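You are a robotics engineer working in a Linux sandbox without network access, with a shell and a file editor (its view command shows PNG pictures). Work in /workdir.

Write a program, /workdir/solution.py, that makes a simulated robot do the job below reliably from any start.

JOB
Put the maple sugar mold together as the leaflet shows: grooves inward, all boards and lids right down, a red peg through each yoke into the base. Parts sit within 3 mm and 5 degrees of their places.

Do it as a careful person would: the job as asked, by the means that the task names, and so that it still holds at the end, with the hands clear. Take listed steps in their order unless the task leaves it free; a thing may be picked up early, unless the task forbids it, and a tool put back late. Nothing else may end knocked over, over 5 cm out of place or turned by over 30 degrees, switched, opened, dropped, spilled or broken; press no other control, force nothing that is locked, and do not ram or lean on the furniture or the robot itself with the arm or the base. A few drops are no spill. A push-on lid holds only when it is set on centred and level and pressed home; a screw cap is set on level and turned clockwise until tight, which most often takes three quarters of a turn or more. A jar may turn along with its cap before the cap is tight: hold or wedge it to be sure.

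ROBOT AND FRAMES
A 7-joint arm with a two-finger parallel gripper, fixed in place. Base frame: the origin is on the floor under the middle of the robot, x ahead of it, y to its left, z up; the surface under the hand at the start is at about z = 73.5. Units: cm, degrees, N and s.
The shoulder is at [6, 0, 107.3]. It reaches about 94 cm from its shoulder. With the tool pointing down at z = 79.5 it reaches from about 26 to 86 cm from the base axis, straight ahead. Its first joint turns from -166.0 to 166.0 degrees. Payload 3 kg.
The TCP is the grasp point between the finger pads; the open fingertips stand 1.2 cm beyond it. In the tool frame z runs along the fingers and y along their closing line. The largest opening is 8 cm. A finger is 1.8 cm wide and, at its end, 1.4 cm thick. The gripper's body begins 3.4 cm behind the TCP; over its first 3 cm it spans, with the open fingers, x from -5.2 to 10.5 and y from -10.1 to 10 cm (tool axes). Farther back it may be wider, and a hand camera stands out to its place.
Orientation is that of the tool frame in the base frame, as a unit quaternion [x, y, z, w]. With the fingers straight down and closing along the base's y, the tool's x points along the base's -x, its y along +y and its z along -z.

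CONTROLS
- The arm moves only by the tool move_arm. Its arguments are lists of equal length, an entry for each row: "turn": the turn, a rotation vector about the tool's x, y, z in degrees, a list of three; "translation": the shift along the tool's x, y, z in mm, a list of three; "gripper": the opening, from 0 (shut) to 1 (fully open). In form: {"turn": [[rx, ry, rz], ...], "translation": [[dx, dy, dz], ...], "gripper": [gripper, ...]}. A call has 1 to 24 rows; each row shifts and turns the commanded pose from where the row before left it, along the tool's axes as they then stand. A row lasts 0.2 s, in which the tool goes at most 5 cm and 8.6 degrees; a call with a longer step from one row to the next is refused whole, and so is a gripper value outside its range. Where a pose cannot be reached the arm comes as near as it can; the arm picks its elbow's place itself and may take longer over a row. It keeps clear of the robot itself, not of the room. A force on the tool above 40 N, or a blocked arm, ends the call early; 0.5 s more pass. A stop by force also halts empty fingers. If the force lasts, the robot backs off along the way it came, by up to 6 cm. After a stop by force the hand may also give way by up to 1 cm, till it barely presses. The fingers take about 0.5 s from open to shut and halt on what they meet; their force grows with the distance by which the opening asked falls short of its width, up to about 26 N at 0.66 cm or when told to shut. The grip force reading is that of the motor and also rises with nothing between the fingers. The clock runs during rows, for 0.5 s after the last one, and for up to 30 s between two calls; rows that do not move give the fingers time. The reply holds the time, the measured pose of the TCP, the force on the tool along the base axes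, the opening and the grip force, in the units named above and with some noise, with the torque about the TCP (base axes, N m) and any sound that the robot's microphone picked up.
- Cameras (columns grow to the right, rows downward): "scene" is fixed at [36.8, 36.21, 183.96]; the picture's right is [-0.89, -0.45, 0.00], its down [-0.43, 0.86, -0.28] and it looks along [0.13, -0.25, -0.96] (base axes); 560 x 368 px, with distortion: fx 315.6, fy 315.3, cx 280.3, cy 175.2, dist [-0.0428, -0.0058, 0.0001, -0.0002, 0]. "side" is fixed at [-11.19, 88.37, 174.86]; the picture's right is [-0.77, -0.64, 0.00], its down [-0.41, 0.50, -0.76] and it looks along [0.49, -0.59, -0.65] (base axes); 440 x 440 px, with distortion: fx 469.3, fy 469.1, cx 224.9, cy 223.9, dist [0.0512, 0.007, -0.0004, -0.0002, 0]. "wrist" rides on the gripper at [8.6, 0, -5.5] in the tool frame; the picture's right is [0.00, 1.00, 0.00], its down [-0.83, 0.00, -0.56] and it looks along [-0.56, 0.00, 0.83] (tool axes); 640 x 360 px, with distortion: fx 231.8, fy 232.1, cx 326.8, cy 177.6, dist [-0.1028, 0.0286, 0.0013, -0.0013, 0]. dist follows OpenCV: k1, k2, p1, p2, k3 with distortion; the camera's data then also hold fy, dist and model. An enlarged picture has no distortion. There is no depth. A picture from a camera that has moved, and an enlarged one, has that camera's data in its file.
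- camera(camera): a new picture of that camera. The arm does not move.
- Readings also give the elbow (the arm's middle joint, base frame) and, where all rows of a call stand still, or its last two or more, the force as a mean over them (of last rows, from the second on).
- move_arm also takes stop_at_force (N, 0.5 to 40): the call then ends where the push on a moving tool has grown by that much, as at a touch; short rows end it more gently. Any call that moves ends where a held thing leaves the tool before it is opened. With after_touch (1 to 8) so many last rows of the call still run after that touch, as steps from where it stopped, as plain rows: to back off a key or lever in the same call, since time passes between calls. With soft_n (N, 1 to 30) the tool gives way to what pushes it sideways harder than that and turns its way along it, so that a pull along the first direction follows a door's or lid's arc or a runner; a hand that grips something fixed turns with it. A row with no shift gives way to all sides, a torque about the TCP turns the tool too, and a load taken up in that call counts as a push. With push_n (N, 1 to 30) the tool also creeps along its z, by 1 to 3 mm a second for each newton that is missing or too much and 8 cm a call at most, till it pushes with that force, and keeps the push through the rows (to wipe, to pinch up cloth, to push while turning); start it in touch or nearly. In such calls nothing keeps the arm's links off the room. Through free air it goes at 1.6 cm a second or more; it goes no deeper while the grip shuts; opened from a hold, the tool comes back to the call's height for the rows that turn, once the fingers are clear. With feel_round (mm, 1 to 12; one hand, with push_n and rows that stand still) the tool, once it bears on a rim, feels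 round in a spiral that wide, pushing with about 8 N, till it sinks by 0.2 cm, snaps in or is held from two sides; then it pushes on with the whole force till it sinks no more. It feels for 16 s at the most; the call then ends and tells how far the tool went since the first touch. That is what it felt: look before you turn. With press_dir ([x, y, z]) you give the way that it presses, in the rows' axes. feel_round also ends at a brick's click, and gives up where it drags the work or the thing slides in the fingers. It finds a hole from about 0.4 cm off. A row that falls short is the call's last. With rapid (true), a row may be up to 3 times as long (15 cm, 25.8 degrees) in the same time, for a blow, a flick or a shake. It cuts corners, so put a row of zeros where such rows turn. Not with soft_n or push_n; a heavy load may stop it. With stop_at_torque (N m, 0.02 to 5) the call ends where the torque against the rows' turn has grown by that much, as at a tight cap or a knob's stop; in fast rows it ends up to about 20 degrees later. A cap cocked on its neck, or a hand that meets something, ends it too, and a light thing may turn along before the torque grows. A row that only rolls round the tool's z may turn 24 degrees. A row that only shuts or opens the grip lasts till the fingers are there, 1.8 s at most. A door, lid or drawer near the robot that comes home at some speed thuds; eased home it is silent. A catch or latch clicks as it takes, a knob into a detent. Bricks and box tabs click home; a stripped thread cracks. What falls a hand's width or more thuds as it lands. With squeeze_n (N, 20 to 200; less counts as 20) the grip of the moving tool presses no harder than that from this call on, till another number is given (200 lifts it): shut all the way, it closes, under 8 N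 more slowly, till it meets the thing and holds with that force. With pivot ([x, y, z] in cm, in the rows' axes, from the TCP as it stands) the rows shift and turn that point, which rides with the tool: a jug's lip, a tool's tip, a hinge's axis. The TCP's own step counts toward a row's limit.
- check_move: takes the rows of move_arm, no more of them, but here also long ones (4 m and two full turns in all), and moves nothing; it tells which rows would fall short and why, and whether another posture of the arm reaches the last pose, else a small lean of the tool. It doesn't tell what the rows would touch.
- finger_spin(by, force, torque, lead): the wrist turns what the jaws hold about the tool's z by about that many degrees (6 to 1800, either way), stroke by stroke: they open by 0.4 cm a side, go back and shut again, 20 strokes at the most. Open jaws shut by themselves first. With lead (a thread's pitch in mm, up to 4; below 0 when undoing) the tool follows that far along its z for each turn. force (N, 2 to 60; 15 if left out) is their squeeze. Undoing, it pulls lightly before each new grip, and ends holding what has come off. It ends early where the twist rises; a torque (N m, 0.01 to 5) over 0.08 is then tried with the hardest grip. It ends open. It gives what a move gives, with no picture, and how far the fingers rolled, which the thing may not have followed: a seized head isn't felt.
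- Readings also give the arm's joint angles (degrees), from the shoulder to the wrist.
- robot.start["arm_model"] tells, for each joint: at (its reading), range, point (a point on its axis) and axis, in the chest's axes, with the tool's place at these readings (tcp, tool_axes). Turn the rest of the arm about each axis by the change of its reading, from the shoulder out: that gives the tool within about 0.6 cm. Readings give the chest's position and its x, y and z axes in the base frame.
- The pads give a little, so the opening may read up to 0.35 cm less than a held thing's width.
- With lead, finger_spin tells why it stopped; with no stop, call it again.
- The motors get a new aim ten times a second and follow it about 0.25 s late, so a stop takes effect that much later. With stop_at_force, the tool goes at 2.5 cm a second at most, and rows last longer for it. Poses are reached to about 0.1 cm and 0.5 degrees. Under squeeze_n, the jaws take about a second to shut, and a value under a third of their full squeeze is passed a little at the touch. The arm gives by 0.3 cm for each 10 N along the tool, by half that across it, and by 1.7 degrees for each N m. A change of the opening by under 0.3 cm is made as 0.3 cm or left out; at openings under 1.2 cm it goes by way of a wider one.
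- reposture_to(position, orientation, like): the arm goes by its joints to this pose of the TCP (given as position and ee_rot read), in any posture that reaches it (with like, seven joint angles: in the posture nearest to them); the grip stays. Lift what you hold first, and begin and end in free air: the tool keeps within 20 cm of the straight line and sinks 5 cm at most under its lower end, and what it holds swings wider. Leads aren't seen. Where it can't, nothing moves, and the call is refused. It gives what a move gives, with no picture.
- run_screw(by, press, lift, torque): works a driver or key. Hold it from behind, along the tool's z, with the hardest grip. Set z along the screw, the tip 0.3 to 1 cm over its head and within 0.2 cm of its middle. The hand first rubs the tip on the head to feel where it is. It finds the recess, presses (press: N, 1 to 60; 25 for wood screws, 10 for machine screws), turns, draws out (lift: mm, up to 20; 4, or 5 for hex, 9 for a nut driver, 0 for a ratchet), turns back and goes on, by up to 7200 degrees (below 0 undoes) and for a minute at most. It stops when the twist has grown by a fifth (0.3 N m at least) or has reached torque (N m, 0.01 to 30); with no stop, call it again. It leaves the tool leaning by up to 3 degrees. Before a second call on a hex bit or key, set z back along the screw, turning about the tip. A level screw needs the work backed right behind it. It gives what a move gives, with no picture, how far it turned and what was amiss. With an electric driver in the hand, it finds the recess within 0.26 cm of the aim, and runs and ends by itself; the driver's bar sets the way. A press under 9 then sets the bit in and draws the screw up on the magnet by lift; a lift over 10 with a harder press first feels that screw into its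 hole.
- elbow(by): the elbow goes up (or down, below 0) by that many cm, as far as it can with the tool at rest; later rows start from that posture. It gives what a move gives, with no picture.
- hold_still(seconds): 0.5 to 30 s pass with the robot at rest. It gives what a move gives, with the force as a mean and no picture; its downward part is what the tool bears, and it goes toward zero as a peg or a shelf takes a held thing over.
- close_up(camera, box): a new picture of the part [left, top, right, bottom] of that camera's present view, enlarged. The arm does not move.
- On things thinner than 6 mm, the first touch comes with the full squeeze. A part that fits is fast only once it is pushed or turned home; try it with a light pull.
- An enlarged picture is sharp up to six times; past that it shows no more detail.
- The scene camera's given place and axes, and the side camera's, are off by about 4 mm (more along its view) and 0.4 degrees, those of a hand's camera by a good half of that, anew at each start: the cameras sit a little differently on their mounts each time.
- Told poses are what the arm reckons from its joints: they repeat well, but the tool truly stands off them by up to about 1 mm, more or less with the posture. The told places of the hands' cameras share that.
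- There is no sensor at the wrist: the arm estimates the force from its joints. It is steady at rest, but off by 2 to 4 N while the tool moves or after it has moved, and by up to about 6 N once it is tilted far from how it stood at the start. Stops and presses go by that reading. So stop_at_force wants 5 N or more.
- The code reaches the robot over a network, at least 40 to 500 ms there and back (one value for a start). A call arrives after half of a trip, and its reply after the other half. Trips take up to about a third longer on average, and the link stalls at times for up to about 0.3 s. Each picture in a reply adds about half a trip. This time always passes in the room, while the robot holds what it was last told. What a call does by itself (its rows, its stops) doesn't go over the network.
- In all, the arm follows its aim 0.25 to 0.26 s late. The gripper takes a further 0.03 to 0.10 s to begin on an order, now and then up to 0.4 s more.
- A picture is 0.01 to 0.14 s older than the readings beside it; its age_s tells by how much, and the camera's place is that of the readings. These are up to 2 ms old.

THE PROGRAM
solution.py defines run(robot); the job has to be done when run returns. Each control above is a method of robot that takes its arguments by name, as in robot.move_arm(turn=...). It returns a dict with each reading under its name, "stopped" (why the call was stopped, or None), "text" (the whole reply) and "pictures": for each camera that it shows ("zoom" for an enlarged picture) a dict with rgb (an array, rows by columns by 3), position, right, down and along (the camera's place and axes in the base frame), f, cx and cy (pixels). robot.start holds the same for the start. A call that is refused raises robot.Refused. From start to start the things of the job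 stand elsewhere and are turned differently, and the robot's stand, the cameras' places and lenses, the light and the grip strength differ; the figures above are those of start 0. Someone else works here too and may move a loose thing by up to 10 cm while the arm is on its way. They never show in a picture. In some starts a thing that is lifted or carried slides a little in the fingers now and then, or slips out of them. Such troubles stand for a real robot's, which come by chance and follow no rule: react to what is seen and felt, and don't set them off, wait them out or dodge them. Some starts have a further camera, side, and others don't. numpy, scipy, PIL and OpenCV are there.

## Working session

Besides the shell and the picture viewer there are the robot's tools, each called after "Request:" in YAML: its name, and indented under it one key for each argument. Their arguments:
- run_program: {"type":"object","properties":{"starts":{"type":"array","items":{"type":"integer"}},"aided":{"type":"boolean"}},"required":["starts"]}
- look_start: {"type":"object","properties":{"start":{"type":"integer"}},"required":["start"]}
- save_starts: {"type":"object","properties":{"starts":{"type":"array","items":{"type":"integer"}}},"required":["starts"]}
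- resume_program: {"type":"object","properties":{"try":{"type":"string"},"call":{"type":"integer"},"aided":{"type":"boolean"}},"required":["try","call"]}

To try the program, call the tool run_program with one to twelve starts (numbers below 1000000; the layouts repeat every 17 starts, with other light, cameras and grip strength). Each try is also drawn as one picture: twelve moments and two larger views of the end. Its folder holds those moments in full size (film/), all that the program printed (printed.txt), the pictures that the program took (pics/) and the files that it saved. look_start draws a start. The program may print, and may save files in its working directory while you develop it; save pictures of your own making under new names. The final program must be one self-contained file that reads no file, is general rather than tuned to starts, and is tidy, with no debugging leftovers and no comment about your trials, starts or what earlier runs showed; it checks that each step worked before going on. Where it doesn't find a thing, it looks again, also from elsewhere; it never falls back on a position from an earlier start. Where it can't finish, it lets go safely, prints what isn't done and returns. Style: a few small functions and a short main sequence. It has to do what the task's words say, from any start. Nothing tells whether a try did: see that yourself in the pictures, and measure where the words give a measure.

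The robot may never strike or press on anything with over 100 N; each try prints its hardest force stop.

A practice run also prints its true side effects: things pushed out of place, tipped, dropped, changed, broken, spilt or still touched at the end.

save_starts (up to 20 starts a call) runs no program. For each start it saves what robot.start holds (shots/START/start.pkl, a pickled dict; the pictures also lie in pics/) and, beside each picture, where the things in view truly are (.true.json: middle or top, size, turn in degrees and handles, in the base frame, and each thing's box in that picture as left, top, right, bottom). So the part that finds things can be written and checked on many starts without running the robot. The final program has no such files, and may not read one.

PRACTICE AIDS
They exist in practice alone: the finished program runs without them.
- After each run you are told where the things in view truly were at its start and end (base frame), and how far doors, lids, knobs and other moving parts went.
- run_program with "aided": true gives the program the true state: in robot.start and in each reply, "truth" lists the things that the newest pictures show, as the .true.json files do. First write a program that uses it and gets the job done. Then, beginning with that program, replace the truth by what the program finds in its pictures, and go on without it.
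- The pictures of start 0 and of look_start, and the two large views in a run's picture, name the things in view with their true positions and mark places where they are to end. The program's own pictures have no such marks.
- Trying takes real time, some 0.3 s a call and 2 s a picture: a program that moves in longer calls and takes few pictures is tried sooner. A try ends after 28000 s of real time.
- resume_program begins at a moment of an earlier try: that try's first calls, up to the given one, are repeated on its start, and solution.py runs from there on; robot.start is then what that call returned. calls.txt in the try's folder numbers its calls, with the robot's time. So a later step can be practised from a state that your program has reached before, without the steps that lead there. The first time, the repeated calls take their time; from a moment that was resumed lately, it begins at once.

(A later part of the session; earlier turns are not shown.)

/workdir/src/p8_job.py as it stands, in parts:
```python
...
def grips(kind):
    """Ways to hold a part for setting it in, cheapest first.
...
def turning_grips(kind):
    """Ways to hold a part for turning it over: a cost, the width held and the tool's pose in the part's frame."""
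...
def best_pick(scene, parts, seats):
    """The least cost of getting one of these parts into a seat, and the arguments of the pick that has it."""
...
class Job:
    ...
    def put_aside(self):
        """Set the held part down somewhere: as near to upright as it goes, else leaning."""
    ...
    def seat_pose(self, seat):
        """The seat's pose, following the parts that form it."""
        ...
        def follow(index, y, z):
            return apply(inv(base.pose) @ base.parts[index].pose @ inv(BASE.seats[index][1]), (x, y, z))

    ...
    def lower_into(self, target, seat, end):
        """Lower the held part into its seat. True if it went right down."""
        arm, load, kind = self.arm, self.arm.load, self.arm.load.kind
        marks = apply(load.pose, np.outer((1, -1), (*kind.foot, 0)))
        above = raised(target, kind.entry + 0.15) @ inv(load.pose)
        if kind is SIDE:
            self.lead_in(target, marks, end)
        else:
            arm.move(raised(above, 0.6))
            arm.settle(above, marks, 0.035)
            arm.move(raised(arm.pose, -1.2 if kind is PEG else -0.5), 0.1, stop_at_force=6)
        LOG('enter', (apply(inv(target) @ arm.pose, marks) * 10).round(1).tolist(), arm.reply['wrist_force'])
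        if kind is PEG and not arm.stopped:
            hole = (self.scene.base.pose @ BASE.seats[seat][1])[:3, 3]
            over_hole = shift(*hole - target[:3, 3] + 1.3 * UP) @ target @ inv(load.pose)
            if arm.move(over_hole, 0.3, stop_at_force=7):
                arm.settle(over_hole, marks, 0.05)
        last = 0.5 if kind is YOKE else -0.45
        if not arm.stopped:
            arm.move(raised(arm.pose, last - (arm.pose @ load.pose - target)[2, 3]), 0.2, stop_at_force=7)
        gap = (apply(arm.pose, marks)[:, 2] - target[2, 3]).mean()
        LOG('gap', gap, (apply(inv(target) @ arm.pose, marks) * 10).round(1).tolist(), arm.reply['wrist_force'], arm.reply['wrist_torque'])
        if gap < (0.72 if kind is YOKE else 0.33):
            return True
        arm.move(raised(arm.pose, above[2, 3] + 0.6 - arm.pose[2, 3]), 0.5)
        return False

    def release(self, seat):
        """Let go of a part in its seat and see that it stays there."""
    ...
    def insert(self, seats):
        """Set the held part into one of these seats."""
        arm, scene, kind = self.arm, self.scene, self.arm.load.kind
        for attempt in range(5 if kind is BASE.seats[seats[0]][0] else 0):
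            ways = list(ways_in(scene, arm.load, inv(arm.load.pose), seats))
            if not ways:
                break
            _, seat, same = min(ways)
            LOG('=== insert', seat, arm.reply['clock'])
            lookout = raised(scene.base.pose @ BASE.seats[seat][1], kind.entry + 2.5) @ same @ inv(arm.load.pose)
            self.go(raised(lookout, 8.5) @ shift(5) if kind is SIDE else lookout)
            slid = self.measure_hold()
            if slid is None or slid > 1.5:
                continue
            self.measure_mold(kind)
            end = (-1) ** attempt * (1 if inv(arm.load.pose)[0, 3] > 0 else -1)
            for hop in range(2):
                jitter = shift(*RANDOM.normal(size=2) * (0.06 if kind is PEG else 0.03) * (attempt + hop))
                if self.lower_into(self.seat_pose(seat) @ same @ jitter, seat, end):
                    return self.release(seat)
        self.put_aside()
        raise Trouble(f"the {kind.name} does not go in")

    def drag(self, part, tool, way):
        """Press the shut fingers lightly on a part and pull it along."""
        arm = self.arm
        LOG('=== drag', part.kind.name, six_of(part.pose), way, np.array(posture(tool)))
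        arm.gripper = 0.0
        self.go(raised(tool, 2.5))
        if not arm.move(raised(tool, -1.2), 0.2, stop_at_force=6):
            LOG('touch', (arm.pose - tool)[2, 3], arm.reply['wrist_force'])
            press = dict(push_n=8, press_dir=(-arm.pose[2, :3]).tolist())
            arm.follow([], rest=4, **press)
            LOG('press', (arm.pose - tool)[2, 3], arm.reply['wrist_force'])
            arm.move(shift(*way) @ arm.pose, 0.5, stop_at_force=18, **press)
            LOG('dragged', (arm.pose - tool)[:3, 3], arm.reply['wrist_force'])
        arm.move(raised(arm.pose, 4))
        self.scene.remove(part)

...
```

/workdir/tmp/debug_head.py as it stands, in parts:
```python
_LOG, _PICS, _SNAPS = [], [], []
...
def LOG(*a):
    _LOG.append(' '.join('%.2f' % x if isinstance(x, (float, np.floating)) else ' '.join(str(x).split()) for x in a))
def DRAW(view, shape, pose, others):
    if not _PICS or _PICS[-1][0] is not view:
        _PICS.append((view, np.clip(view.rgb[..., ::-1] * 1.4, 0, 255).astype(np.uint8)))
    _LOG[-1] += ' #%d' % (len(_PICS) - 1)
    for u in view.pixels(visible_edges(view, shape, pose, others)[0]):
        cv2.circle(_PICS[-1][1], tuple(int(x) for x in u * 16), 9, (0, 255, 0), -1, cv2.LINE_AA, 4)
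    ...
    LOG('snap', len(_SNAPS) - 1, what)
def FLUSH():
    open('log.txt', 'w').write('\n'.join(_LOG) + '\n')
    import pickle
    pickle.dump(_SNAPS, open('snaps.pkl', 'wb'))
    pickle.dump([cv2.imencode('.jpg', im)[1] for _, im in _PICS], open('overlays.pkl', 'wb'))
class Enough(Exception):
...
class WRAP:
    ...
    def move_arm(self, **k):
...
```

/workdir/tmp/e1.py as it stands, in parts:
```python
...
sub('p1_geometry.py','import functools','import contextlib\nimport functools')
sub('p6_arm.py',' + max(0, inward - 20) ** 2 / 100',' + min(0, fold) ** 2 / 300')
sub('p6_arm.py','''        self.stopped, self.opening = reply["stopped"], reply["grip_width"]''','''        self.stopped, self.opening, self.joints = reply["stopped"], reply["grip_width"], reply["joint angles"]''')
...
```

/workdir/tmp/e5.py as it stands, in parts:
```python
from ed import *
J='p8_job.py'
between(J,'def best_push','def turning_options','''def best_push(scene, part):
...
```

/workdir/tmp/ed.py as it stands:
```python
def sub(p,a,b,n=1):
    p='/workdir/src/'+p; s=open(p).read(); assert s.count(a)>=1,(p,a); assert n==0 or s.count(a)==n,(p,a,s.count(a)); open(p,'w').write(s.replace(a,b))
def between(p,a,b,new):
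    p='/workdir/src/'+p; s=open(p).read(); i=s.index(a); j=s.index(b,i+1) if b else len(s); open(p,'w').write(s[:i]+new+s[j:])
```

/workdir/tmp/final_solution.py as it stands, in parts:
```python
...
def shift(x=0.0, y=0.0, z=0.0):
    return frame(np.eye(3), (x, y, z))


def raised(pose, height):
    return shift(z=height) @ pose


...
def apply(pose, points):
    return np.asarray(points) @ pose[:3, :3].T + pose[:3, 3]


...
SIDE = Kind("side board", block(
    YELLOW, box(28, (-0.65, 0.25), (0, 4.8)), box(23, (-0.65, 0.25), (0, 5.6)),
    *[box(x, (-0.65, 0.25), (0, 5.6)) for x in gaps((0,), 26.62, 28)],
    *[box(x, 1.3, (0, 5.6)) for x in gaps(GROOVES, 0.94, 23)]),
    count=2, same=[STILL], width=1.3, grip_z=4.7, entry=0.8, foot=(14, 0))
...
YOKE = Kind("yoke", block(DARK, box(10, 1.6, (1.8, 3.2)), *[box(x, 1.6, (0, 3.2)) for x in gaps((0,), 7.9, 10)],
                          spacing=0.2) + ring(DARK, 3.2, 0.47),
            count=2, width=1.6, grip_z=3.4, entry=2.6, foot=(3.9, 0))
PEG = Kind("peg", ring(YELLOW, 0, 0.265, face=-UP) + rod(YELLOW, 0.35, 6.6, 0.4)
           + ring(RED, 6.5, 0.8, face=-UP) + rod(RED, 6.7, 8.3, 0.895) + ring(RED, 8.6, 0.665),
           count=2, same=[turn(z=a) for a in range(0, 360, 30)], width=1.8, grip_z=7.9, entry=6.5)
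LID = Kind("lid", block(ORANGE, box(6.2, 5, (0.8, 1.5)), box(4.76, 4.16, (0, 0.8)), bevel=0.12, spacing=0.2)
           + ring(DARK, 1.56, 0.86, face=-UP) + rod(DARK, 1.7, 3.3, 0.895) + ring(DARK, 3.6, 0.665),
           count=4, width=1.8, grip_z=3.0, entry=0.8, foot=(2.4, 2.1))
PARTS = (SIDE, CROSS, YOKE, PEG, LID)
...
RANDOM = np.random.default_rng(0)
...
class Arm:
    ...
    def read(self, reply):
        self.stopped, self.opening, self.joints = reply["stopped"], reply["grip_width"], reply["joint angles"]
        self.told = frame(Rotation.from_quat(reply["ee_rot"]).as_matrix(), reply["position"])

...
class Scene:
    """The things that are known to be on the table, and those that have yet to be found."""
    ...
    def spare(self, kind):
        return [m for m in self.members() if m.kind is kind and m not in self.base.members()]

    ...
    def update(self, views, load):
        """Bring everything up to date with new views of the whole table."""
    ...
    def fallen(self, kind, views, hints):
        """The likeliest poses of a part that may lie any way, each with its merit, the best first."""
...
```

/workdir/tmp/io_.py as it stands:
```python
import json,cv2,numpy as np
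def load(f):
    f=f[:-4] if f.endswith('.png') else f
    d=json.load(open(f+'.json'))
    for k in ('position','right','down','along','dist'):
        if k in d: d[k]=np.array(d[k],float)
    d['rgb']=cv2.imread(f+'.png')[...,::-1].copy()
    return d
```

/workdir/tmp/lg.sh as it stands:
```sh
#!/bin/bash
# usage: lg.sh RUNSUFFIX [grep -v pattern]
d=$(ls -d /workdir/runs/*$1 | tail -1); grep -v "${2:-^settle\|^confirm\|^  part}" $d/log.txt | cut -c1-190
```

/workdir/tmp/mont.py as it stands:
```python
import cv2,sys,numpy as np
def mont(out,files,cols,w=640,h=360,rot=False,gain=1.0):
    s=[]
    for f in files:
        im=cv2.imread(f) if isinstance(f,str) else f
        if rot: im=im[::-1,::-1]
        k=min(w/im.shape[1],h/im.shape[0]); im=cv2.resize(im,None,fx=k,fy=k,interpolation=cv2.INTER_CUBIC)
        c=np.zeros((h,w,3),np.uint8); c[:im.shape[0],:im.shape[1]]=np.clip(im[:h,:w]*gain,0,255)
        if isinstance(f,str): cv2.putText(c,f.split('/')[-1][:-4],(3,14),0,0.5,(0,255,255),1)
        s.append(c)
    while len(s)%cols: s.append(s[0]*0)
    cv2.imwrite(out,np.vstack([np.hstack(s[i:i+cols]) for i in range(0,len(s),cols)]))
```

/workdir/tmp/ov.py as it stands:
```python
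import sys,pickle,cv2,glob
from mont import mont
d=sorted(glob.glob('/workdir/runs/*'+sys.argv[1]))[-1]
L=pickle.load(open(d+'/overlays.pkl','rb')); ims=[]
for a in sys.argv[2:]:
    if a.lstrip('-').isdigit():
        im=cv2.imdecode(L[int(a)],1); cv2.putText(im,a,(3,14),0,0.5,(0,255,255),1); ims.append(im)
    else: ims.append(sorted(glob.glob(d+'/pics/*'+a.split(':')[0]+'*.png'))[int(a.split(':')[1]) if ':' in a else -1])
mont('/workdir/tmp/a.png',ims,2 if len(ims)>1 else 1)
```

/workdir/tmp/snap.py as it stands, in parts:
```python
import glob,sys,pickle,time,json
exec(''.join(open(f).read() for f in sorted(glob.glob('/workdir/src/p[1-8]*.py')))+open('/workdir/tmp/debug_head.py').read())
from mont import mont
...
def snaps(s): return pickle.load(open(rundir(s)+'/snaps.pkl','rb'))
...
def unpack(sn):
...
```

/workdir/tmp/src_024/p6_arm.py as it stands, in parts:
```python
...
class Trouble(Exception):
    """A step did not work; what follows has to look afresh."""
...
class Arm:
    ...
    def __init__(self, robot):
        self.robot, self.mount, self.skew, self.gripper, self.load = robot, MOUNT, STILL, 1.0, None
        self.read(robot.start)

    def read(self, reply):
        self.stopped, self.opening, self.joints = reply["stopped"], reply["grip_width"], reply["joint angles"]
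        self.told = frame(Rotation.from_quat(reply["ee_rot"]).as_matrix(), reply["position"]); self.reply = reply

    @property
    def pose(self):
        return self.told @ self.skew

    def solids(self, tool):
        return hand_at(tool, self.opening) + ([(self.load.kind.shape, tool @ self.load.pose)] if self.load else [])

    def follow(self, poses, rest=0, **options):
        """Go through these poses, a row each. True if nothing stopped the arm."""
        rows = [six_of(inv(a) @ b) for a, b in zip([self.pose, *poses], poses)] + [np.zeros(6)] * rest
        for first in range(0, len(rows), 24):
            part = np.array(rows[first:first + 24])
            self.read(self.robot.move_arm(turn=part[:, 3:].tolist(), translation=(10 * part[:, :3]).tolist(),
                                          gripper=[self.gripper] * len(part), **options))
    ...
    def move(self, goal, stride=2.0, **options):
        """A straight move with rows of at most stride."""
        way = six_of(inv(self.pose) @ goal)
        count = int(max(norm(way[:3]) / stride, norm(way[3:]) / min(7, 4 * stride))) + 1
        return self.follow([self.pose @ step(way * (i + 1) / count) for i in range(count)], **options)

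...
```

```bash
cd /workdir; ls -la runs/026_start101 runs/026_start102 runs/026_start103 2>&1 | head -40; cat runs/026_start101/printed.txt | tail; tail -3 runs/026_start101/calls.txt | cut -c1-200; tail -3 runs/026_start102/calls.txt | cut -c1-200; free -m; df -h /workdir /tmp; du -sh runs; nproc; cat /sys/fs/cgroup/memory.max /sys/fs/cgroup/memory.peak /sys/fs/cgroup/memory.events 2>/dev/null
```

```text
runs/026_start101:
total 1560
drwxr-xr-x  4 agent agent    4096 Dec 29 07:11 .
drwxr-xr-x 79 agent agent    4096 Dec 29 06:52 ..
-rw-r--r--  1 agent agent    5461 Jan  1  1970 calls.txt
drwxr-xr-x  2 agent agent    4096 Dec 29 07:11 film
-rw-r--r--  1 agent agent 1481494 Jan  1  1970 film.png
drwxr-xr-x  2 agent agent    4096 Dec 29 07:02 pics
-rw-r--r--  1 agent agent       0 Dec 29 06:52 printed.txt
-rw-r--r--  1 agent agent   89271 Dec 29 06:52 solution.py

runs/026_start102:
total 1588
drwxr-xr-x  4 agent agent    4096 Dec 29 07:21 .
drwxr-xr-x 79 agent agent    4096 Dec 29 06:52 ..
-rw-r--r--  1 agent agent    7302 Jan  1  1970 calls.txt
drwxr-xr-x  2 agent agent    4096 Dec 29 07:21 film
-rw-r--r--  1 agent agent 1508587 Jan  1  1970 film.png
drwxr-xr-x  2 agent agent    4096 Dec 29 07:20 pics
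-rw-r--r--  1 agent agent       0 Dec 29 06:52 printed.txt
-rw-r--r--  1 agent agent   89271 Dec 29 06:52 solution.py

runs/026_start103:
total 124
drwxr-xr-x  4 agent agent  4096 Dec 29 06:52 .
drwxr-xr-x 79 agent agent  4096 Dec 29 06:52 ..
drwxr-xr-x  2 agent agent 20480 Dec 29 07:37 .link
drwxr-xr-x  2 agent agent  4096 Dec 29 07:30 pics
-rw-r--r--  1 agent agent     0 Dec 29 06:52 printed.txt
-rw-r--r--  1 agent agent 89271 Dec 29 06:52 solution.py
261 443.8 s move_arm
262 444.7 s move_arm
263 445.6 s move_arm
348 659.4 s move_arm
349 660.7 s hold_still
350 661.1 s close_up
               total        used        free      shared  buff/cache   available
Mem:            3984         360        3527          13         324        3623
Swap:              0           0           0
Filesystem      Size  Used Avail Use% Mounted on
/dev/vda        252G  4.3G   77G   6% /
/dev/vda        252G  4.3G   77G   6% /
2.8G	runs
2
```

```bash
cd /workdir && python3 - <<'EOF'
p='tmp/debug_head.py'; s=open(p).read()
s=s.replace("""    if not _PICS or _PICS[-1][0] is not view:
""","""    if not _PICS or _PICS[-1][0] is not view:
        if _PICS: _PICS[-1] = (None, cv2.imencode('.jpg', _PICS[-1][1])[1])
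""")
s=s.replace("pickle.dump([cv2.imencode('.jpg', im)[1] for _, im in _PICS]","pickle.dump([im if v is None else cv2.imencode('.jpg', im)[1] for v, im in _PICS]")
s=s.replace("""def FLUSH():
""","""def FLUSH():
    import resource, time
    LOG('peak MB', resource.getrusage(0).ru_maxrss // 1024, 'cpu', time.process_time())
""")
open(p,'w').write(s)
EOF
cd tmp; cat > t38.py <<'EOF'
from snap import *
import resource
m=lambda w:print(w,resource.getrusage(0).ru_maxrss//1024,round(time.process_time(),1),round(time.time()-t0,1))
t0=time.time()
S=snaps('026_start104'); m('loaded')
print([s['what'] for s in S])
sc,V=unpack(S[0]); m('views'); print(V[0].rgb.shape)
s2=Scene(); s2.update(V,None); m('update')
s2.fallen(SIDE,V,[]); m('fallen side')
s2.fallen(LID,V,[]); m('fallen lid')
best_pick(s2,s2.spare(SIDE),[0,1]); m('pick')
for k in PARTS: turning_grips(k); grips(k)
m('grips')
EOF
python3 t38.py; cd ..; for s in 100 111; do bash tmp/lg.sh 026_start$s '^settle\|^  part\|^find\|^sits\|^confirm' | grep -B14 -A3 TROUBLE | cut -c1-170; echo; done
```

```text
loaded 107 0.9 0.0
['survey', 'survey', 'survey', 'inspect', 'survey', 'seek', 'inspect', 'survey', 'inspect']
views 136 0.9 0.1
(358, 640, 3)
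update 367 27.4 22.9
fallen side 367 37.7 31.2
fallen lid 367 45.8 37.0
pick 367 45.9 37.1
grips 367 49.5 40.8
hold 0.54 125 [ 0.06 0.01 -0.05 -0.1 -0.68 -0.31] 1.68 #49
wide hold 0.67 126 [-0.03 0.01 0.08 0.19 2.86 -0.07] #49
part 0 0.93 101 [ 0.03 -0. -0.01 -0.09 0.02 0.14]
part 1 0.79 146 [-0.01 0. 0.01 -0.07 0. -0.08]
part 5 1.00 39 [-0.02 -0.03 0. 0.15 -0.06 -0.9 ]
part 4 1.00 32 [ 0.04 0.03 -0. -0.06 0.05 -0.02]
part 3 0.98 45 [-0.04 0. 0. 0.02 -0.05 -0.21]
part 2 0.82 102 [-0.06 0.02 0.01 0.35 0. -0.7 ]
part 6 0.68 84 [ 0.04 -0.01 0. -0.33 0.09 0.15]
enter [[23.5, 20.9, 5.3], [-24.5, -21.1, 5.3]] [1.0, 0.8, -0.6]
STOP stopped in row 5: the force on the tool change [1.3, -0.5, 1.2] [59.53, 16.15, 82.93] 751.20
gap -0.06 [[24.4, 21.2, -0.7], [-23.5, -20.9, -0.4]] [1.3, -0.5, 1.2] [0.28, 0.17, -0.02]
=== pick lid [ 57.24 -9.61 73.49 0.11 -0.01 149.67] grip [ 0. 0. 3. -0. -0. -90.] -0.00 1.80 4.20 [70.29 0.01 0.08] 816.30
grip 0.00 26.50 [0.0, 0.5, 0.4]
TROUBLE the grip on the lid failed 830.20
snap 2 survey
snap 3 inspect
=== pick lid [ 71.35 -17.13 73.45 0.02 0.1 159.78] grip [ 0. 0. 3. 0. -0. 180.] 0.00 1.80 4.20 [-5.53 -0.07 0.01] 879.50

gap 6.56 [[0.2, -0.3, 65.6], [0.2, -0.3, 65.6]] [-0.4, 1.1, 2.4] [0.0, -0.06, 0.04]
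=== insert 9 890.40
hold 0.96 104 [-0.04 0. 0.02 0.07 0.34 -0. ] 1.72 #45
part 7 0.91 219 [-0.05 -0.02 -0.02 0.09 0.06 -0.31]
STOP stopped in row 6: the force on the tool change [-0.8, 0.3, 0.3] [62.64, 28.81, 89.21] 904.10
enter [[0.4, -0.3, 65.5], [0.4, -0.3, 65.5]] [-0.8, 0.3, 0.3]
gap 6.55 [[0.4, -0.3, 65.5], [0.4, -0.3, 65.5]] [-0.8, 0.3, 0.3] [0.15, -0.1, -0.17]
STOP stopped in row 3: the force on the tool change [0.1, 1.7, 0.8] [62.67, 28.8, 89.2] 914.40
enter [[0.6, 0.0, 65.4], [0.6, 0.0, 65.4]] [0.1, 1.7, 0.8]
gap 6.54 [[0.6, 0.0, 65.4], [0.6, 0.0, 65.4]] [0.1, 1.7, 0.8] [-0.05, -0.07, -0.12]
=== set down [ 47.96 25.87 73.64 -44.14 44.3 81.84] [ 52.34 -43.54 33.6 ]
route 0.02 7.50 6 [3, 1, 11, 3, 3]
hold 0.95 104 [-0.04 -0. 0.02 -0.02 0.28 0. ] 1.72 #47
down [ 0.34 0.04 -0.19 -0.02 0.12 -0.09] [0.3, -0.3, 2.0] [46.2, 49.0, 3.7, 93.8, -34.8, 86.2, -21.7]
TROUBLE the peg does not go in 932.40
route 0.01 0.00 6 [3, 3, 13, 1, 3]
snap 2 survey
snap 3 inspect
```

```bash
cd /workdir; bash tmp/lg.sh 026_start100 'XXX' | grep -B6 -A14 TROUBLE | cut -c1-150; echo;  bash tmp/lg.sh 026_start111 '^STOP\|^enter' | awk '/pick peg/{c++} c>=1' | cut -c1-170 | head -75
```

```text
confirm base 0.87 1605 [0.04 0.01 0. 0.06 0.09 0.08] #51
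sits 12 0.96 200 [ 0.05 -0.01 0.06 0.54 0.3 0.49] 0.11 #51
=== pick lid [ 57.24 -9.61 73.49 0.11 -0.01 149.67] grip [ 0. 0. 3. -0. -0. -90.] -0.00 1.80 4.20 [70.29 0.01 0.08] 816.30
confirm lid 0.64 207 [-0.03 0.02 0.04 -0.03 -0.04 0.21] #52
settle 0 [[-0.1, -0.2]]
grip 0.00 26.50 [0.0, 0.5, 0.4]
TROUBLE the grip on the lid failed 830.20
confirm base 0.91 6125 [-0.01 -0.02 0.02 0.06 -0.06 -0.14]
confirm side board rack 0.92 1054 [-0.08 -0.09 0.02 -0.03 0.03 0.36]
confirm cross board rack 0.80 1679 [-0.1 -0.09 0.03 -0.08 0.03 0.26]
confirm peg block 0.87 667 [-0.05 0.03 -0.16 -0.05 -0.02 0.01]
confirm leaflet 0.94 500 [-0.02 0.01 -0.01 -0. -0.02 0.04]
confirm lid 0.87 812 [ 0.03 -0.03 -0.06 -0.01 -0. -0.65]
confirm lid 0.00 860 [ 0.03 -0. -0. -0. 0. -0.03]
find lid [] 0.80 [ 49.41 -15.01 73.45 -0.15 0.11 144.75]
snap 2 survey
snap 3 inspect
confirm base 0.85 3210 [-0. 0. -0.02 -0.07 0.01 0.02]
sits 13 0.85 404 [ 0.04 0.05 0.02 0.16 -0.38 -0.18] 0.08 #53
sits 12 0.71 422 [ 0.02 0.01 0.03 0.35 -0.37 0.72] 0.08 #53
sits 10 0.84 94 [ 0.01 -0.05 -0.04 -0.71 0.99 0.06] 0.12 #53

=== pick peg [ 48.98 -24.69 74.11 -0.13 0.08 -13.38] grip [ 0. 0. 7.9 0. -0. 0. ] 0.00 1.80 4.20 [16.47 -0.15 0.02] 558.50
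confirm peg 0.86 61 [ 0.27 0.07 -0.01 0.03 -0. -0. ] #36
settle 0 [[0.2, 0.2]]
grip 1.72 33.50 [-1.0, 1.1, 2.0]
=== insert 9 599.90
hold 0.98 102 [-0.12 0.01 0.02 -0.26 0.7 -0. ] 1.72 #37
confirm base 0.86 805 [ 0.05 -0.01 -0.02 0.07 -0.01 0.27] #38
part 7 0.97 231 [-0.02 0.02 -0.04 0.1 0.22 0.48]
settle 8 [[0.3, 0.7], [0.3, 0.7]]
settle 1 [[0.3, 0.2], [0.3, 0.2]]
gap 1.02 [[-0.0, -0.3, 10.2], [-0.0, -0.3, 10.2]] [-0.8, 1.0, 2.8] [0.11, -0.19, -0.09]
settle 1 [[-0.0, -0.1], [-0.0, -0.1]]
settle 0 [[0.1, -0.1], [0.1, -0.1]]
gap 1.01 [[-0.2, 0.1, 10.1], [-0.2, 0.1, 10.1]] [0.0, 1.2, 2.2] [0.03, -0.05, -0.23]
=== insert 9 671.00
hold 0.98 102 [-0.06 -0. 0.01 -0.18 1. -0. ] 1.72 #39
confirm base 0.80 807 [ 0.05 -0.03 -0.09 -0.1 0.03 -0.08] #40
part 7 0.88 219 [-0.1 -0.02 -0.02 0.1 0.09 -0.3 ]
settle 1 [[0.2, 0.1], [0.2, 0.1]]
settle 3 [[-0.1, -0.2], [-0.1, -0.2]]
gap 1.13 [[0.9, -1.7, 11.3], [0.9, -1.7, 11.3]] [-1.6, 3.9, 1.2] [-0.22, -0.16, -0.07]
settle 8 [[-0.5, 0.1], [-0.5, 0.1]]
gap 6.54 [[0.1, -0.2, 65.4], [0.1, -0.2, 65.4]] [-0.2, 1.5, 1.0] [-0.02, -0.1, -0.15]
=== insert 9 741.90
hold 0.98 102 [-0.05 -0. 0.02 0.04 0.61 0. ] 1.72 #41
confirm base 0.81 819 [ 0.01 0.03 -0.02 -0.02 0.03 -0.17] #42
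part 7 0.94 223 [-0. -0.02 -0.01 0.08 0.09 -0.16]
settle 7 [[-0.2, -0.1], [-0.2, -0.1]]
gap 6.57 [[0.4, -0.6, 65.7], [0.4, -0.6, 65.7]] [-0.9, 0.6, 1.7] [-0.01, -0.12, -0.06]
settle 1 [[-0.2, -0.1], [-0.2, -0.1]]
settle 6 [[0.2, 0.3], [0.2, 0.3]]
gap 1.14 [[1.6, -1.9, 11.4], [1.6, -1.9, 11.4]] [-0.2, 1.1, 2.0] [-0.06, -0.12, -0.15]
=== insert 9 872.00
hold 0.97 104 [-0.04 -0. 0.01 0.18 0.71 -0. ] 1.72 #43
confirm base 0.84 816 [ 0.01 -0.03 0.01 0.01 0. 0.14] #44
part 7 0.93 219 [-0.07 -0.02 -0.01 0.11 0.1 -0.32]
settle 1 [[0.2, -0.3], [0.2, -0.3]]
gap 6.55 [[0.3, -0.2, 65.5], [0.3, -0.2, 65.5]] [-0.7, 0.6, 2.1] [0.08, -0.07, -0.06]
settle 1 [[0.0, -0.3], [0.0, -0.3]]
gap 6.56 [[0.2, -0.3, 65.6], [0.2, -0.3, 65.6]] [-0.4, 1.1, 2.4] [0.0, -0.06, 0.04]
=== insert 9 890.40
hold 0.96 104 [-0.04 0. 0.02 0.07 0.34 -0. ] 1.72 #45
confirm base 0.85 812 [-0.01 0.04 -0.01 0.07 0.03 0.02] #46
part 7 0.91 219 [-0.05 -0.02 -0.02 0.09 0.06 -0.31]
settle 3 [[0.2, -0.3], [0.2, -0.3]]
gap 6.55 [[0.4, -0.3, 65.5], [0.4, -0.3, 65.5]] [-0.8, 0.3, 0.3] [0.15, -0.1, -0.17]
settle 5 [[-0.3, 0.1], [-0.3, 0.1]]
gap 6.54 [[0.6, 0.0, 65.4], [0.6, 0.0, 65.4]] [0.1, 1.7, 0.8] [-0.05, -0.07, -0.12]
=== set down [ 47.96 25.87 73.64 -44.14 44.3 81.84] [ 52.34 -43.54 33.6 ]
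route 0.02 7.50 6 [3, 1, 11, 3, 3]
hold 0.95 104 [-0.04 -0. 0.02 -0.02 0.28 0. ] 1.72 #47
settle 1 [[0.2, -0.3], [0.3, -0.3]]
down [ 0.34 0.04 -0.19 -0.02 0.12 -0.09] [0.3, -0.3, 2.0] [46.2, 49.0, 3.7, 93.8, -34.8, 86.2, -21.7]
TROUBLE the peg does not go in 932.40
route 0.01 0.00 6 [3, 3, 13, 1, 3]
confirm base 0.91 6036 [-0.05 -0.22 0.09 -0.09 0.08 -0.2 ]
confirm side board rack 0.89 1096 [ 0.05 0. -0.02 -0.05 0.03 0.11]
confirm cross board rack 0.88 1259 [-0. -0. -0.01 -0.1 0. 0.1 ]
confirm peg block 0.79 688 [-0.03 0.06 -0.03 -0.02 0.02 1.07]
confirm leaflet 0.93 432 [-0.02 -0.03 0.07 -0. -0.01 0.1 ]
confirm lid 0.92 993 [-0.02 -0.01 0.05 -0.02 -0.01 -0.08]
confirm lid 0.91 985 [ 0.02 -0.02 0.02 -0.01 -0.01 0.25]
confirm lid 0.92 739 [-0.05 0. 0.06 -0.02 -0.02 0.2 ]
confirm lid 0.86 828 [-0.04 -0.01 0.07 0. -0.01 0.34]
confirm peg 0.78 415 [ 0.09 -1.27 0.04 -0. 0. -0.23]
confirm peg 0.73 117 [-0.03 0.02 0.03 -0.5 0.7 -0.02]
snap 2 survey
snap 3 inspect
confirm base 0.82 3286 [-0.01 0.16 -0.03 -0.06 0.29 -0.08]
sits 8 0.90 462 [-0.05 -0.03 -0.04 -0.06 -0.42 0.62] 0.13 #48
sits 7 0.93 461 [-0.05 -0.04 0.01 0.18 -0.23 -0.02] 0.08 #48
sits 6 0.95 217 [ 0.04 -0.01 0.02 -0.52 -0.1 -0.5 ] 0.07 #48
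sits 5 0.71 215 [ 0.08 -0. 0.03 -0.33 -0.28 -0.34] 0.11 #48
sits 4 0.58 249 [ 0.07 -0.03 0.05 0.17 -0.38 -0.05] 0.11 #48
sits 3 0.77 229 [ 0.02 -0.04 0.22 0.2 -0.3 -0.18] 0.24 #48
```

```bash
cd /workdir; bash tmp/lg.sh 026_start111 'XXX' | awk '/pick peg/{c++} c>=1' | grep 'STOP\|^gap' | cut -c1-140 | head -12; awk '$2>605 && $2<625' runs/026_start111/calls.txt | tr '\n' ';'; echo; awk '$2>900 && $2<906' runs/026_start111/calls.txt | tr '\n' ';'; echo; for r in runs/02[56]_*; do [ -f $r/log.txt ] && echo $r $(grep -c '=== insert' $r/log.txt) $(grep '^gap' $r/log.txt | awk '{printf "%s ", $2}'); done
```

```text
STOP stopped in row 5: the force on the tool change [-0.8, 1.0, 2.8] [63.01, 28.7, 83.82] 651.70
gap 1.02 [[-0.0, -0.3, 10.2], [-0.0, -0.3, 10.2]] [-0.8, 1.0, 2.8] [0.11, -0.19, -0.09]
STOP stopped in row 5: the force on the tool change [0.0, 1.2, 2.2] [62.98, 28.79, 83.81] 667.40
gap 1.01 [[-0.2, 0.1, 10.1], [-0.2, 0.1, 10.1]] [0.0, 1.2, 2.2] [0.03, -0.05, -0.23]
STOP stopped in row 4: the force on the tool change [-1.6, 3.9, 1.2] [63.1, 28.71, 83.8] 722.70
gap 1.13 [[0.9, -1.7, 11.3], [0.9, -1.7, 11.3]] [-1.6, 3.9, 1.2] [-0.22, -0.16, -0.07]
STOP stopped in row 6: the force on the tool change [-0.2, 1.5, 1.0] [62.95, 28.52, 89.21] 740.50
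gap 6.54 [[0.1, -0.2, 65.4], [0.1, -0.2, 65.4]] [-0.2, 1.5, 1.0] [-0.02, -0.1, -0.15]
STOP stopped in row 6: the force on the tool change [-0.9, 0.6, 1.7] [63.34, 28.69, 89.22] 760.30
gap 6.57 [[0.4, -0.6, 65.7], [0.4, -0.6, 65.7]] [-0.9, 0.6, 1.7] [-0.01, -0.12, -0.06]
STOP stopped in row 4: the force on the tool change [-0.2, 1.1, 2.0] [63.09, 28.73, 83.79] 868.40
gap 1.14 [[1.6, -1.9, 11.4], [1.6, -1.9, 11.4]] [-0.2, 1.1, 2.0] [-0.06, -0.12, -0.15]
270 605.9 s move_arm;271 607.8 s move_arm;272 609.7 s hold_still;
370 900.8 s move_arm;371 902.0 s move_arm;372 904.1 s move_arm;373 905.5 s move_arm;
runs/025_start0 22 0.08 0.45 0.05 0.08 0.05 0.08 0.11 0.09 0.64 0.60 0.04 0.04 0.54 0.55 0.06 0.03 0.04 0.03
runs/025_start1 22 0.04 0.01 0.06 0.15 0.15 0.05 -0.00 0.58 0.48 6.55 6.56 0.10 0.00 0.10 0.11 -0.01 -0.04
runs/025_start15 20 0.03 0.07 0.13 0.13 0.07 0.12 0.00 0.52 0.47 0.15 0.01 -0.00 0.06 0.11 -0.08
runs/025_start5 18 0.01 -0.02 0.10 0.18 0.12 -0.02 -0.07 0.50 0.54 -0.18 0.04
runs/026_start100 15 0.05 -0.03 0.09 0.08 0.13 0.11 0.01 0.47 0.55 0.01 -0.06 0.03 -0.06 -0.09 0.03
runs/026_start104 16 -0.05 -0.05 0.16 0.12 0.15 -0.01 0.06 0.43 0.48 0.03 -0.00 -0.00 0.07 0.05 0.04
runs/026_start105 15 0.06 -0.01 0.07 0.05 0.10 -0.05 -0.06 0.54 0.49 -0.03 0.04 -0.21 -0.19 0.08 -0.27
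runs/026_start107 15 -0.01 0.05 0.08 0.06 0.09 0.05 -0.01 0.44 0.47 -0.07 -0.06 0.06 0.01 0.06 0.07
runs/026_start108 15 -0.03 0.00 0.16 0.16 0.12 0.13 0.08 0.50 0.65 -0.09 -0.02 0.09 0.06 0.08 0.02
runs/026_start111 20 0.01 0.05 0.08 0.11 0.09 0.02 0.09 0.54 0.44 1.02 1.01 1.13 6.54 6.57 1.14 6.55 6.56 6.55 6.54 0.00 0.07 0.03 0.03 -0.00 0.03
```

```bash
cd /workdir; awk '$2>640 && $2<655' runs/026_start111/calls.txt | tr '\n' ';'; cat > solution.py <<'EOF'
import numpy as np
from scipy.spatial.transform import Rotation
def run(robot):
    r=robot.start; print(r['position'],r['wrist_force'])
    for i in range(3):
        R=Rotation.from_quat(r['ee_rot']).as_matrix(); n=4
        r=robot.move_arm(turn=[[0,0,0]]*n,translation=[[0,0,0]]*n,gripper=[0]*n,push_n=8,feel_round=3,press_dir=(-R[2]).tolist())
        print(r['position'],r['wrist_force'],r['clock'],r['grip_width'],'|',r['stopped'])
        if i==0: print(r['text'][:420])
        if r['position'][2]<83: break
EOF
```

```text
285 641.2 s move_arm;286 644.6 s move_arm;287 648.4 s move_arm;288 649.6 s move_arm;289 651.7 s move_arm;
```

Request:
resume_program:
  try: "026_start111"
  call: 372

```text
start 111: the program ran to its end; ended at 956 s after 3 calls; force stops 0; side effects: mould peg2 is still touched; picture: runs/027_start111/film.png
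truly, at the start (base frame, cm): sugar mold base middle [64.8, 16.8, 74.7], turned -81.0 degrees; grooved side board middle [69.4, 52.1, 76.9], turned -108.0 degrees; grooved side board middle [64.3, 53.8, 76.9], turned 72.0 degrees; cross board middle [48.6, 60.2, 76.5], turned -88.0 degrees; cross board middle [48.7, 56.0, 76.5], turned -88.0 degrees; cross board middle [48.9, 51.8, 76.5], turned -88.0 degrees; cross board middle [49.0, 47.6, 76.5], turned -88.0 degrees; cross board middle [49.2, 43.4, 76.5], turned -88.0 degrees; dark yoke middle [49.1, 5.6, 75.1], turned -160.0 degrees; red peg middle [44.3, -23.5, 78.4], turned -103.0 degrees; dark yoke middle [45.4, -6.9, 75.1], turned -42.0 degrees; red peg middle [49.2, -24.6, 78.4], turned -103.0 degrees; press lid middle [62.9, -6.8, 75.3], turned -96.0 degrees; press lid middle [63.8, -16.9, 75.3], turned -79.0 degrees; press lid middle [71.0, -5.5, 75.3], turned -90.0 degrees; press lid middle [72.7, -19.6, 75.3], turned 70.0 degrees
truly, at the end (base frame, cm): sugar mold base middle [64.8, 16.6, 74.7], turned -82.0 degrees; grooved side board middle [67.9, 17.0, 77.9], turned -81.0 degrees; grooved side board middle [61.6, 16.2, 77.9], turned 98.0 degrees; cross board middle [66.4, 6.3, 78.3], turned 98.0 degrees; cross board middle [65.6, 11.4, 78.3], turned 98.0 degrees; cross board middle [64.8, 16.6, 78.3], turned 98.0 degrees; cross board middle [63.3, 26.9, 78.3], turned 98.0 degrees; cross board middle [64.1, 21.7, 78.3], turned -82.0 degrees; dark yoke middle [66.6, 4.3, 79.7], turned 98.0 degrees; red peg middle [44.3, -23.5, 78.4], turned -103.0 degrees; dark yoke middle [62.9, 28.8, 79.7], turned -82.0 degrees; red peg middle [62.2, 28.5, 85.6], turned -11.0 degrees; press lid middle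 [62.9, -6.8, 75.3], turned -96.0 degrees; press lid middle [63.8, -16.9, 75.3], turned -79.0 degrees; press lid middle [71.0, -5.5, 75.3], turned -90.0 degrees; press lid middle [72.7, -19.6, 75.3], turned 70.0 degrees
[62.63, 28.8, 89.2] [-0.8, 0.3, 0.3]
[62.39, 28.8, 89.12] [2.3, -0.4, 7.2] 921.5 1.72 | None
clock: 921.5
position: [62.39, 28.8, 89.12]
ee_rot: [-0.552, 0.833, 0.003, 0.018]
wrist_force: [2.3, -0.4, 7.2]
mean force: [-0.59, 0.77, 8.12]
wrist_torque: [0.01, -0.21, -0.15]
grip_width: 1.72
finger_force: 34.5
joint angles: [22.2, 26.7, 5.1, 110.2, -2.5, 41.2, -38.6]
elbow: [25.7, 8.8, 131.81]
joints allow a turn about the tool's z of: [190.0, -200.0]
the tool went since the first touch: [-0.28, -0.01, -0.09]
ch
[62.42, 28.55, 89.09] [0.3, 3.2, 8.1] 938.5 1.72 | None
[62.17, 28.47, 89.12] [3.0, -1.2, 7.9] 955.5 1.72 | None
```

Request:
resume_program:
  try: "026_start111"
  call: 289

```text
start 111: the program ran to its end; ended at 659 s after 1 calls; force stops 0; side effects: mould peg2 is still touched; picture: runs/028_start111/film.png
truly, at the start (base frame, cm): sugar mold base middle [64.8, 16.8, 74.7], turned -81.0 degrees; grooved side board middle [69.4, 52.1, 76.9], turned -108.0 degrees; grooved side board middle [64.3, 53.8, 76.9], turned 72.0 degrees; cross board middle [48.6, 60.2, 76.5], turned -88.0 degrees; cross board middle [48.7, 56.0, 76.5], turned -88.0 degrees; cross board middle [48.9, 51.8, 76.5], turned -88.0 degrees; cross board middle [49.0, 47.6, 76.5], turned -88.0 degrees; cross board middle [49.2, 43.4, 76.5], turned -88.0 degrees; dark yoke middle [49.1, 5.6, 75.1], turned -160.0 degrees; red peg middle [44.3, -23.5, 78.4], turned -103.0 degrees; dark yoke middle [45.4, -6.9, 75.1], turned -42.0 degrees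; red peg middle [49.2, -24.6, 78.4], turned -103.0 degrees; press lid middle [62.9, -6.8, 75.3], turned -96.0 degrees; press lid middle [63.8, -16.9, 75.3], turned -79.0 degrees; press lid middle [71.0, -5.5, 75.3], turned -90.0 degrees; press lid middle [72.7, -19.6, 75.3], turned 70.0 degrees
truly, at the end (base frame, cm): sugar mold base middle [64.8, 16.6, 74.7], turned -82.0 degrees; grooved side board middle [68.0, 17.0, 77.9], turned -82.0 degrees; grooved side board middle [61.7, 16.0, 77.9], turned 98.0 degrees; cross board middle [66.4, 6.2, 78.3], turned 98.0 degrees; cross board middle [65.7, 11.4, 78.3], turned 98.0 degrees; cross board middle [64.9, 16.5, 78.3], turned 98.0 degrees; cross board middle [63.3, 26.8, 78.3], turned 98.0 degrees; cross board middle [64.1, 21.6, 78.3], turned -82.0 degrees; dark yoke middle [66.7, 4.2, 79.7], turned 99.0 degrees; red peg middle [44.3, -23.5, 78.4], turned -103.0 degrees; dark yoke middle [63.0, 28.7, 79.7], turned -82.0 degrees; red peg middle [63.0, 28.7, 79.1], turned -14.0 degrees; press lid middle [62.9, -6.8, 75.3], turned -96.0 degrees; press lid middle [63.8, -16.9, 75.3], turned -79.0 degrees; press lid middle [71.0, -5.5, 75.3], turned -90.0 degrees; press lid middle [72.7, -19.6, 75.3], turned 70.0 degrees
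[62.99, 28.69, 83.83] [-0.8, 1.0, 2.8]
[63.04, 28.51, 82.65] [-1.6, 1.0, 2.2] 658.6 1.72 | stopped in row 4: it sank and bears again, or is held from two sides; the commanded pose is now the measured one
clock: 658.6
position: [63.04, 28.51, 82.65]
ee_rot: [-0.563, 0.826, 0.003, -0.005]
wrist_force: [-1.6, 1.0, 2.2]
mean force: [-1.82, 3.16, 7.35]
wrist_torque: [0.17, -0.2, -0.06]
grip_width: 1.72
finger_force: 34.5
joint angles: [26.3, 35.1, 0.2, 106.6, 0.2, 39.0, -42.2]
elbow: [28.3, 11.1, 128.41]
joints allow a turn about the tool's z of: [190.0, -200.0]
the tool went since the first touch: [0.02, -0.21, -1.18]
ch
```

```bash
cd /workdir/tmp; python3 ov.py 026_start111 37 38 39 40
```

```text
(no output)
```

View /workdir/tmp/a.png

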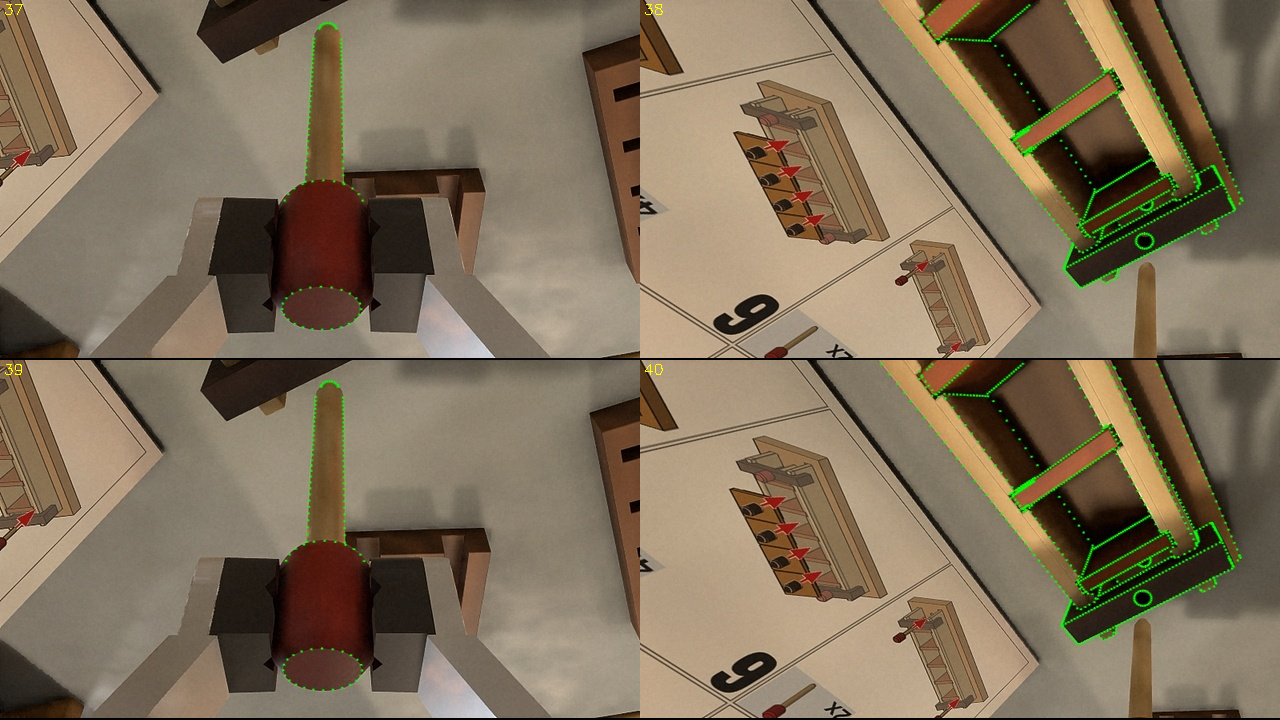

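```bash
cd /workdir/tmp && python3 - <<'EOF'
from ed import *
between('p8_job.py',"        gap = (apply(arm.pose, marks)","        arm.move(raised(arm.pose, above[2, 3]",'''        for feel in (True, True, False) if kind is PEG else (False,):
            gap = (apply(arm.pose, marks)[:, 2] - target[2, 3]).mean()
            LOG('gap', gap, (apply(inv(target) @ arm.pose, marks) * 10).round(1).tolist(), arm.reply['wrist_force'], arm.reply['wrist_torque'])
            if gap < (0.72 if kind is YOKE else 0.33):
                return True
            if feel:
                arm.follow([], rest=4, feel_round=3, **arm.pressing)
''')
between('p8_job.py',"            for hop in range(2):","        self.put_aside()\n        raise Trouble(f\"the {kind.name} does not go in",'''            jitter = shift(*RANDOM.normal(size=2) * 0.03 * attempt)
            if self.lower_into(self.seat_pose(seat) @ same @ jitter, seat, end):
                return self.release(seat)
''')
sub('p8_job.py',"for attempt in range(5 if kind","for attempt in range(6 if kind")
sub('p8_job.py',"""            press = dict(push_n=8, press_dir=(-arm.pose[2, :3]).tolist())
""","")
sub('p8_job.py',"**press)","**arm.pressing)",2)
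sub('p6_arm.py','''    def solids(self, tool):''','''    @property
    def pressing(self):
        """The options for a move that presses lightly downward."""
        return dict(push_n=8, press_dir=(-self.pose[2, :3]).tolist())

    def solids(self, tool):''')
EOF
sed -n '/def lower_into/,/def drag/p' ../src/p8_job.py; cd ..; bash tmp/lq.sh 026_start104 0 3 | grep -A12 'TROUBLE the cross fell' | cut -c1-150
```

```text
    def lower_into(self, target, seat, end):
        """Lower the held part into its seat. True if it went right down."""
        arm, load, kind = self.arm, self.arm.load, self.arm.load.kind
        marks = apply(load.pose, np.outer((1, -1), (*kind.foot, 0)))
        above = raised(target, kind.entry + 0.15) @ inv(load.pose)
        if kind is SIDE:
            self.lead_in(target, marks, end)
        else:
            arm.move(raised(above, 0.6))
            arm.settle(above, marks, 0.035)
            arm.move(raised(arm.pose, -1.2 if kind is PEG else -0.5), 0.1, stop_at_force=6)
        LOG('enter', (apply(inv(target) @ arm.pose, marks) * 10).round(1).tolist(), arm.reply['wrist_force'])
        if kind is PEG and not arm.stopped:
            hole = (self.scene.base.pose @ BASE.seats[seat][1])[:3, 3]
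            over_hole = shift(*hole - target[:3, 3] + 1.3 * UP) @ target @ inv(load.pose)
            if arm.move(over_hole, 0.3, stop_at_force=7):
                arm.settle(over_hole, marks, 0.05)
        last = 0.5 if kind is YOKE else -0.45
        if not arm.stopped:
            arm.move(raised(arm.pose, last - (arm.pose @ load.pose - target)[2, 3]), 0.2, stop_at_force=7)
        for feel in (True, True, False) if kind is PEG else (False,):
            gap = (apply(arm.pose, marks)[:, 2] - target[2, 3]).mean()
            LOG('gap', gap, (apply(inv(target) @ arm.pose, marks) * 10).round(1).tolist(), arm.reply['wrist_force'], arm.reply['wrist_torque'])
            if gap < (0.72 if kind is YOKE else 0.33):
                return True
            if feel:
                arm.follow([], rest=4, feel_round=3, **arm.pressing)
        arm.move(raised(arm.pose, above[2, 3] + 0.6 - arm.pose[2, 3]), 0.5)
        return False

    def release(self, seat):
        """Let go of a part in its seat and see that it stays there."""
        arm, base, held = self.arm, self.scene.base, Thing(self.arm.load.kind, self.arm.load.pose)
        base.parts[seat] = Thing(held.kind, self.seat_pose(seat))
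        self.let_go(1.0)
        views = [arm.look(apply(base.pose, base.whole.corners))]
        if self.scene.confirm(base, views, NUDGED) <= SEEN or not self.scene.sits_right(seat, views):
            arm.set_opening(0)
            if abs(arm.opening - held.kind.width) < 0.3:
                arm.load = held
                del base.parts[seat]
            raise Trouble(f"the {held.kind.name} does not sit right")

    def insert(self, seats):
        """Set the held part into one of these seats."""
        arm, scene, kind = self.arm, self.scene, self.arm.load.kind
        for attempt in range(6 if kind is BASE.seats[seats[0]][0] else 0):
            ways = list(ways_in(scene, arm.load, inv(arm.load.pose), seats))
            if not ways:
                break
            _, seat, same = min(ways)
            LOG('=== insert', seat, arm.reply['clock'])
            lookout = raised(scene.base.pose @ BASE.seats[seat][1], kind.entry + 2.5) @ same @ inv(arm.load.pose)
            self.go(raised(lookout, 8.5) @ shift(5) if kind is SIDE else lookout)
            slid = self.measure_hold()
            if slid is None or slid > 1.5:
                continue
            self.measure_mold(kind)
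            end = (-1) ** attempt * (1 if inv(arm.load.pose)[0, 3] > 0 else -1)
            jitter = shift(*RANDOM.normal(size=2) * 0.03 * attempt)
            if self.lower_into(self.seat_pose(seat) @ same @ jitter, seat, end):
                return self.release(seat)
        self.put_aside()
        raise Trouble(f"the {kind.name} does not go in")

    def drag(self, part, tool, way):
TROUBLE the cross fell out of the fingers 288.0
pick cross [ 51.4 39.4 74.2 0.0 0.2 179.7] grip [ 0 0 3.7 0 0 180 ] 0.0 0.8 2.1 [-41.1 -0.1 0.1] 330.8
TROUBLE the cross is not where it was 340.8
seek cross 0.8 [53.4 15.4 81.8] 0.8 [ 52.3 16.7 80.0 12.7 44.0 -59.9]
snap 5 seek #23 #24 #25
pick cross [ 52.3 16.7 80.0 12.7 44.0 -59.9] grip [ 0 0 3.7 -12.5 0 179.5] 0.0 0.8 3.2 [100.4 31.5 17.2] 411.4
insert 3 423.4
part 1 0.8 266 [0 0 0 0.0 0.0 -0.0]
part 0 0.9 243 [-0.1 0 0.0 0 0 0.1]
pick cross [ 51.6 43.6 74.2 0.0 0.3 179.8] grip [ 0 0 3.7 0 0 180 ] 0.0 0.8 3.2 [-43.9 -0.1 0.1] 444.0
insert 2 462.9
part 1 0.8 238 [0 0.0 0 0.2 0 0.0]
part 0 0.9 183 [0 0 0 -0.1 0 0.1]
```

```bash
cd /workdir; for r in runs/02[56]_*; do [ -f $r/log.txt ] && echo ${r#runs/} $(awk '/^mount/{m=1} m&&/^snap/{exit} m&&/^confirm (cross board|side board|peg) [0-9]/{for(i=1;i<=NF;i++) if($i ~ /^[01]\.[0-9]+$/){printf "%s ", $i; break}}' $r/log.txt); done; awk '/TROUBLE/{c++} c==1' runs/026_start104/log.txt | grep 'confirm cross board [0-9]' | cut -c1-80 | head -6; awk '/TROUBLE/{c++} c==9' runs/025_start5/log.txt | grep 'confirm peg [0-9]' | cut -c1-80 | head -3;
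```

```text
025_start0 0.85 0.86 0.87 0.96 0.95 0.89 0.82 0.63 0.61
025_start1 0.79 0.82 0.92 0.88 0.86 0.87 0.96 0.69 0.66
025_start15 0.82 0.80 0.94 0.96 0.77 0.79 0.73 0.65 0.71
025_start5 0.77 0.69 0.90 0.89 0.76 0.78 0.61 0.57 0.60
026_start100 0.81 0.85 0.88 0.96 0.88 0.74 0.85 0.80 0.76
026_start104 0.81 0.87 1.00 0.98 0.84 0.88 0.80 0.79 0.87
026_start105 0.82 0.77 0.84 0.66 0.69 0.73 0.69 0.64 0.53
026_start107 0.89 0.85 0.96 0.90 0.78 0.83 0.64 0.70 0.81
026_start108 0.79 0.81 0.98 0.90 0.81 0.66 0.83 0.66 0.69
026_start111 0.92 0.84 0.81 0.91 0.93 0.91 0.86 0.91 0.90
confirm cross board 0.46 335 [-0.04 -0.49 -0.08 1.52 0.43 0.48]
confirm cross board 0.42 452 [ 0.02 -0.24 -0.13 1.02 1.05 0.93]
confirm cross board 0.90 486 [ 0.02 -0.03 0.02 0.14 0.25 0.29]
confirm cross board 0.61 495 [ 0.01 -0.12 0.15 0.81 0.87 0.37]
confirm cross board 0.18 158 [ 0.13 0.12 0. -0.05 0. 0.45] #22
confirm cross board 0.22 153 [ 0.11 0.08 -0.65 -0.33 -0.08 -0.1 ] #22
confirm peg 0.51 158 [ 0.01 0.09 -0.02 -0.57 -0.71 0.01]
confirm peg 0.10 61 [ 0.2 0.03 0. 0.01 0. -0. ] #78
confirm peg 0.16 63 [ 0.08 0.04 0.11 -0.24 0.6 -0.01] #78
```

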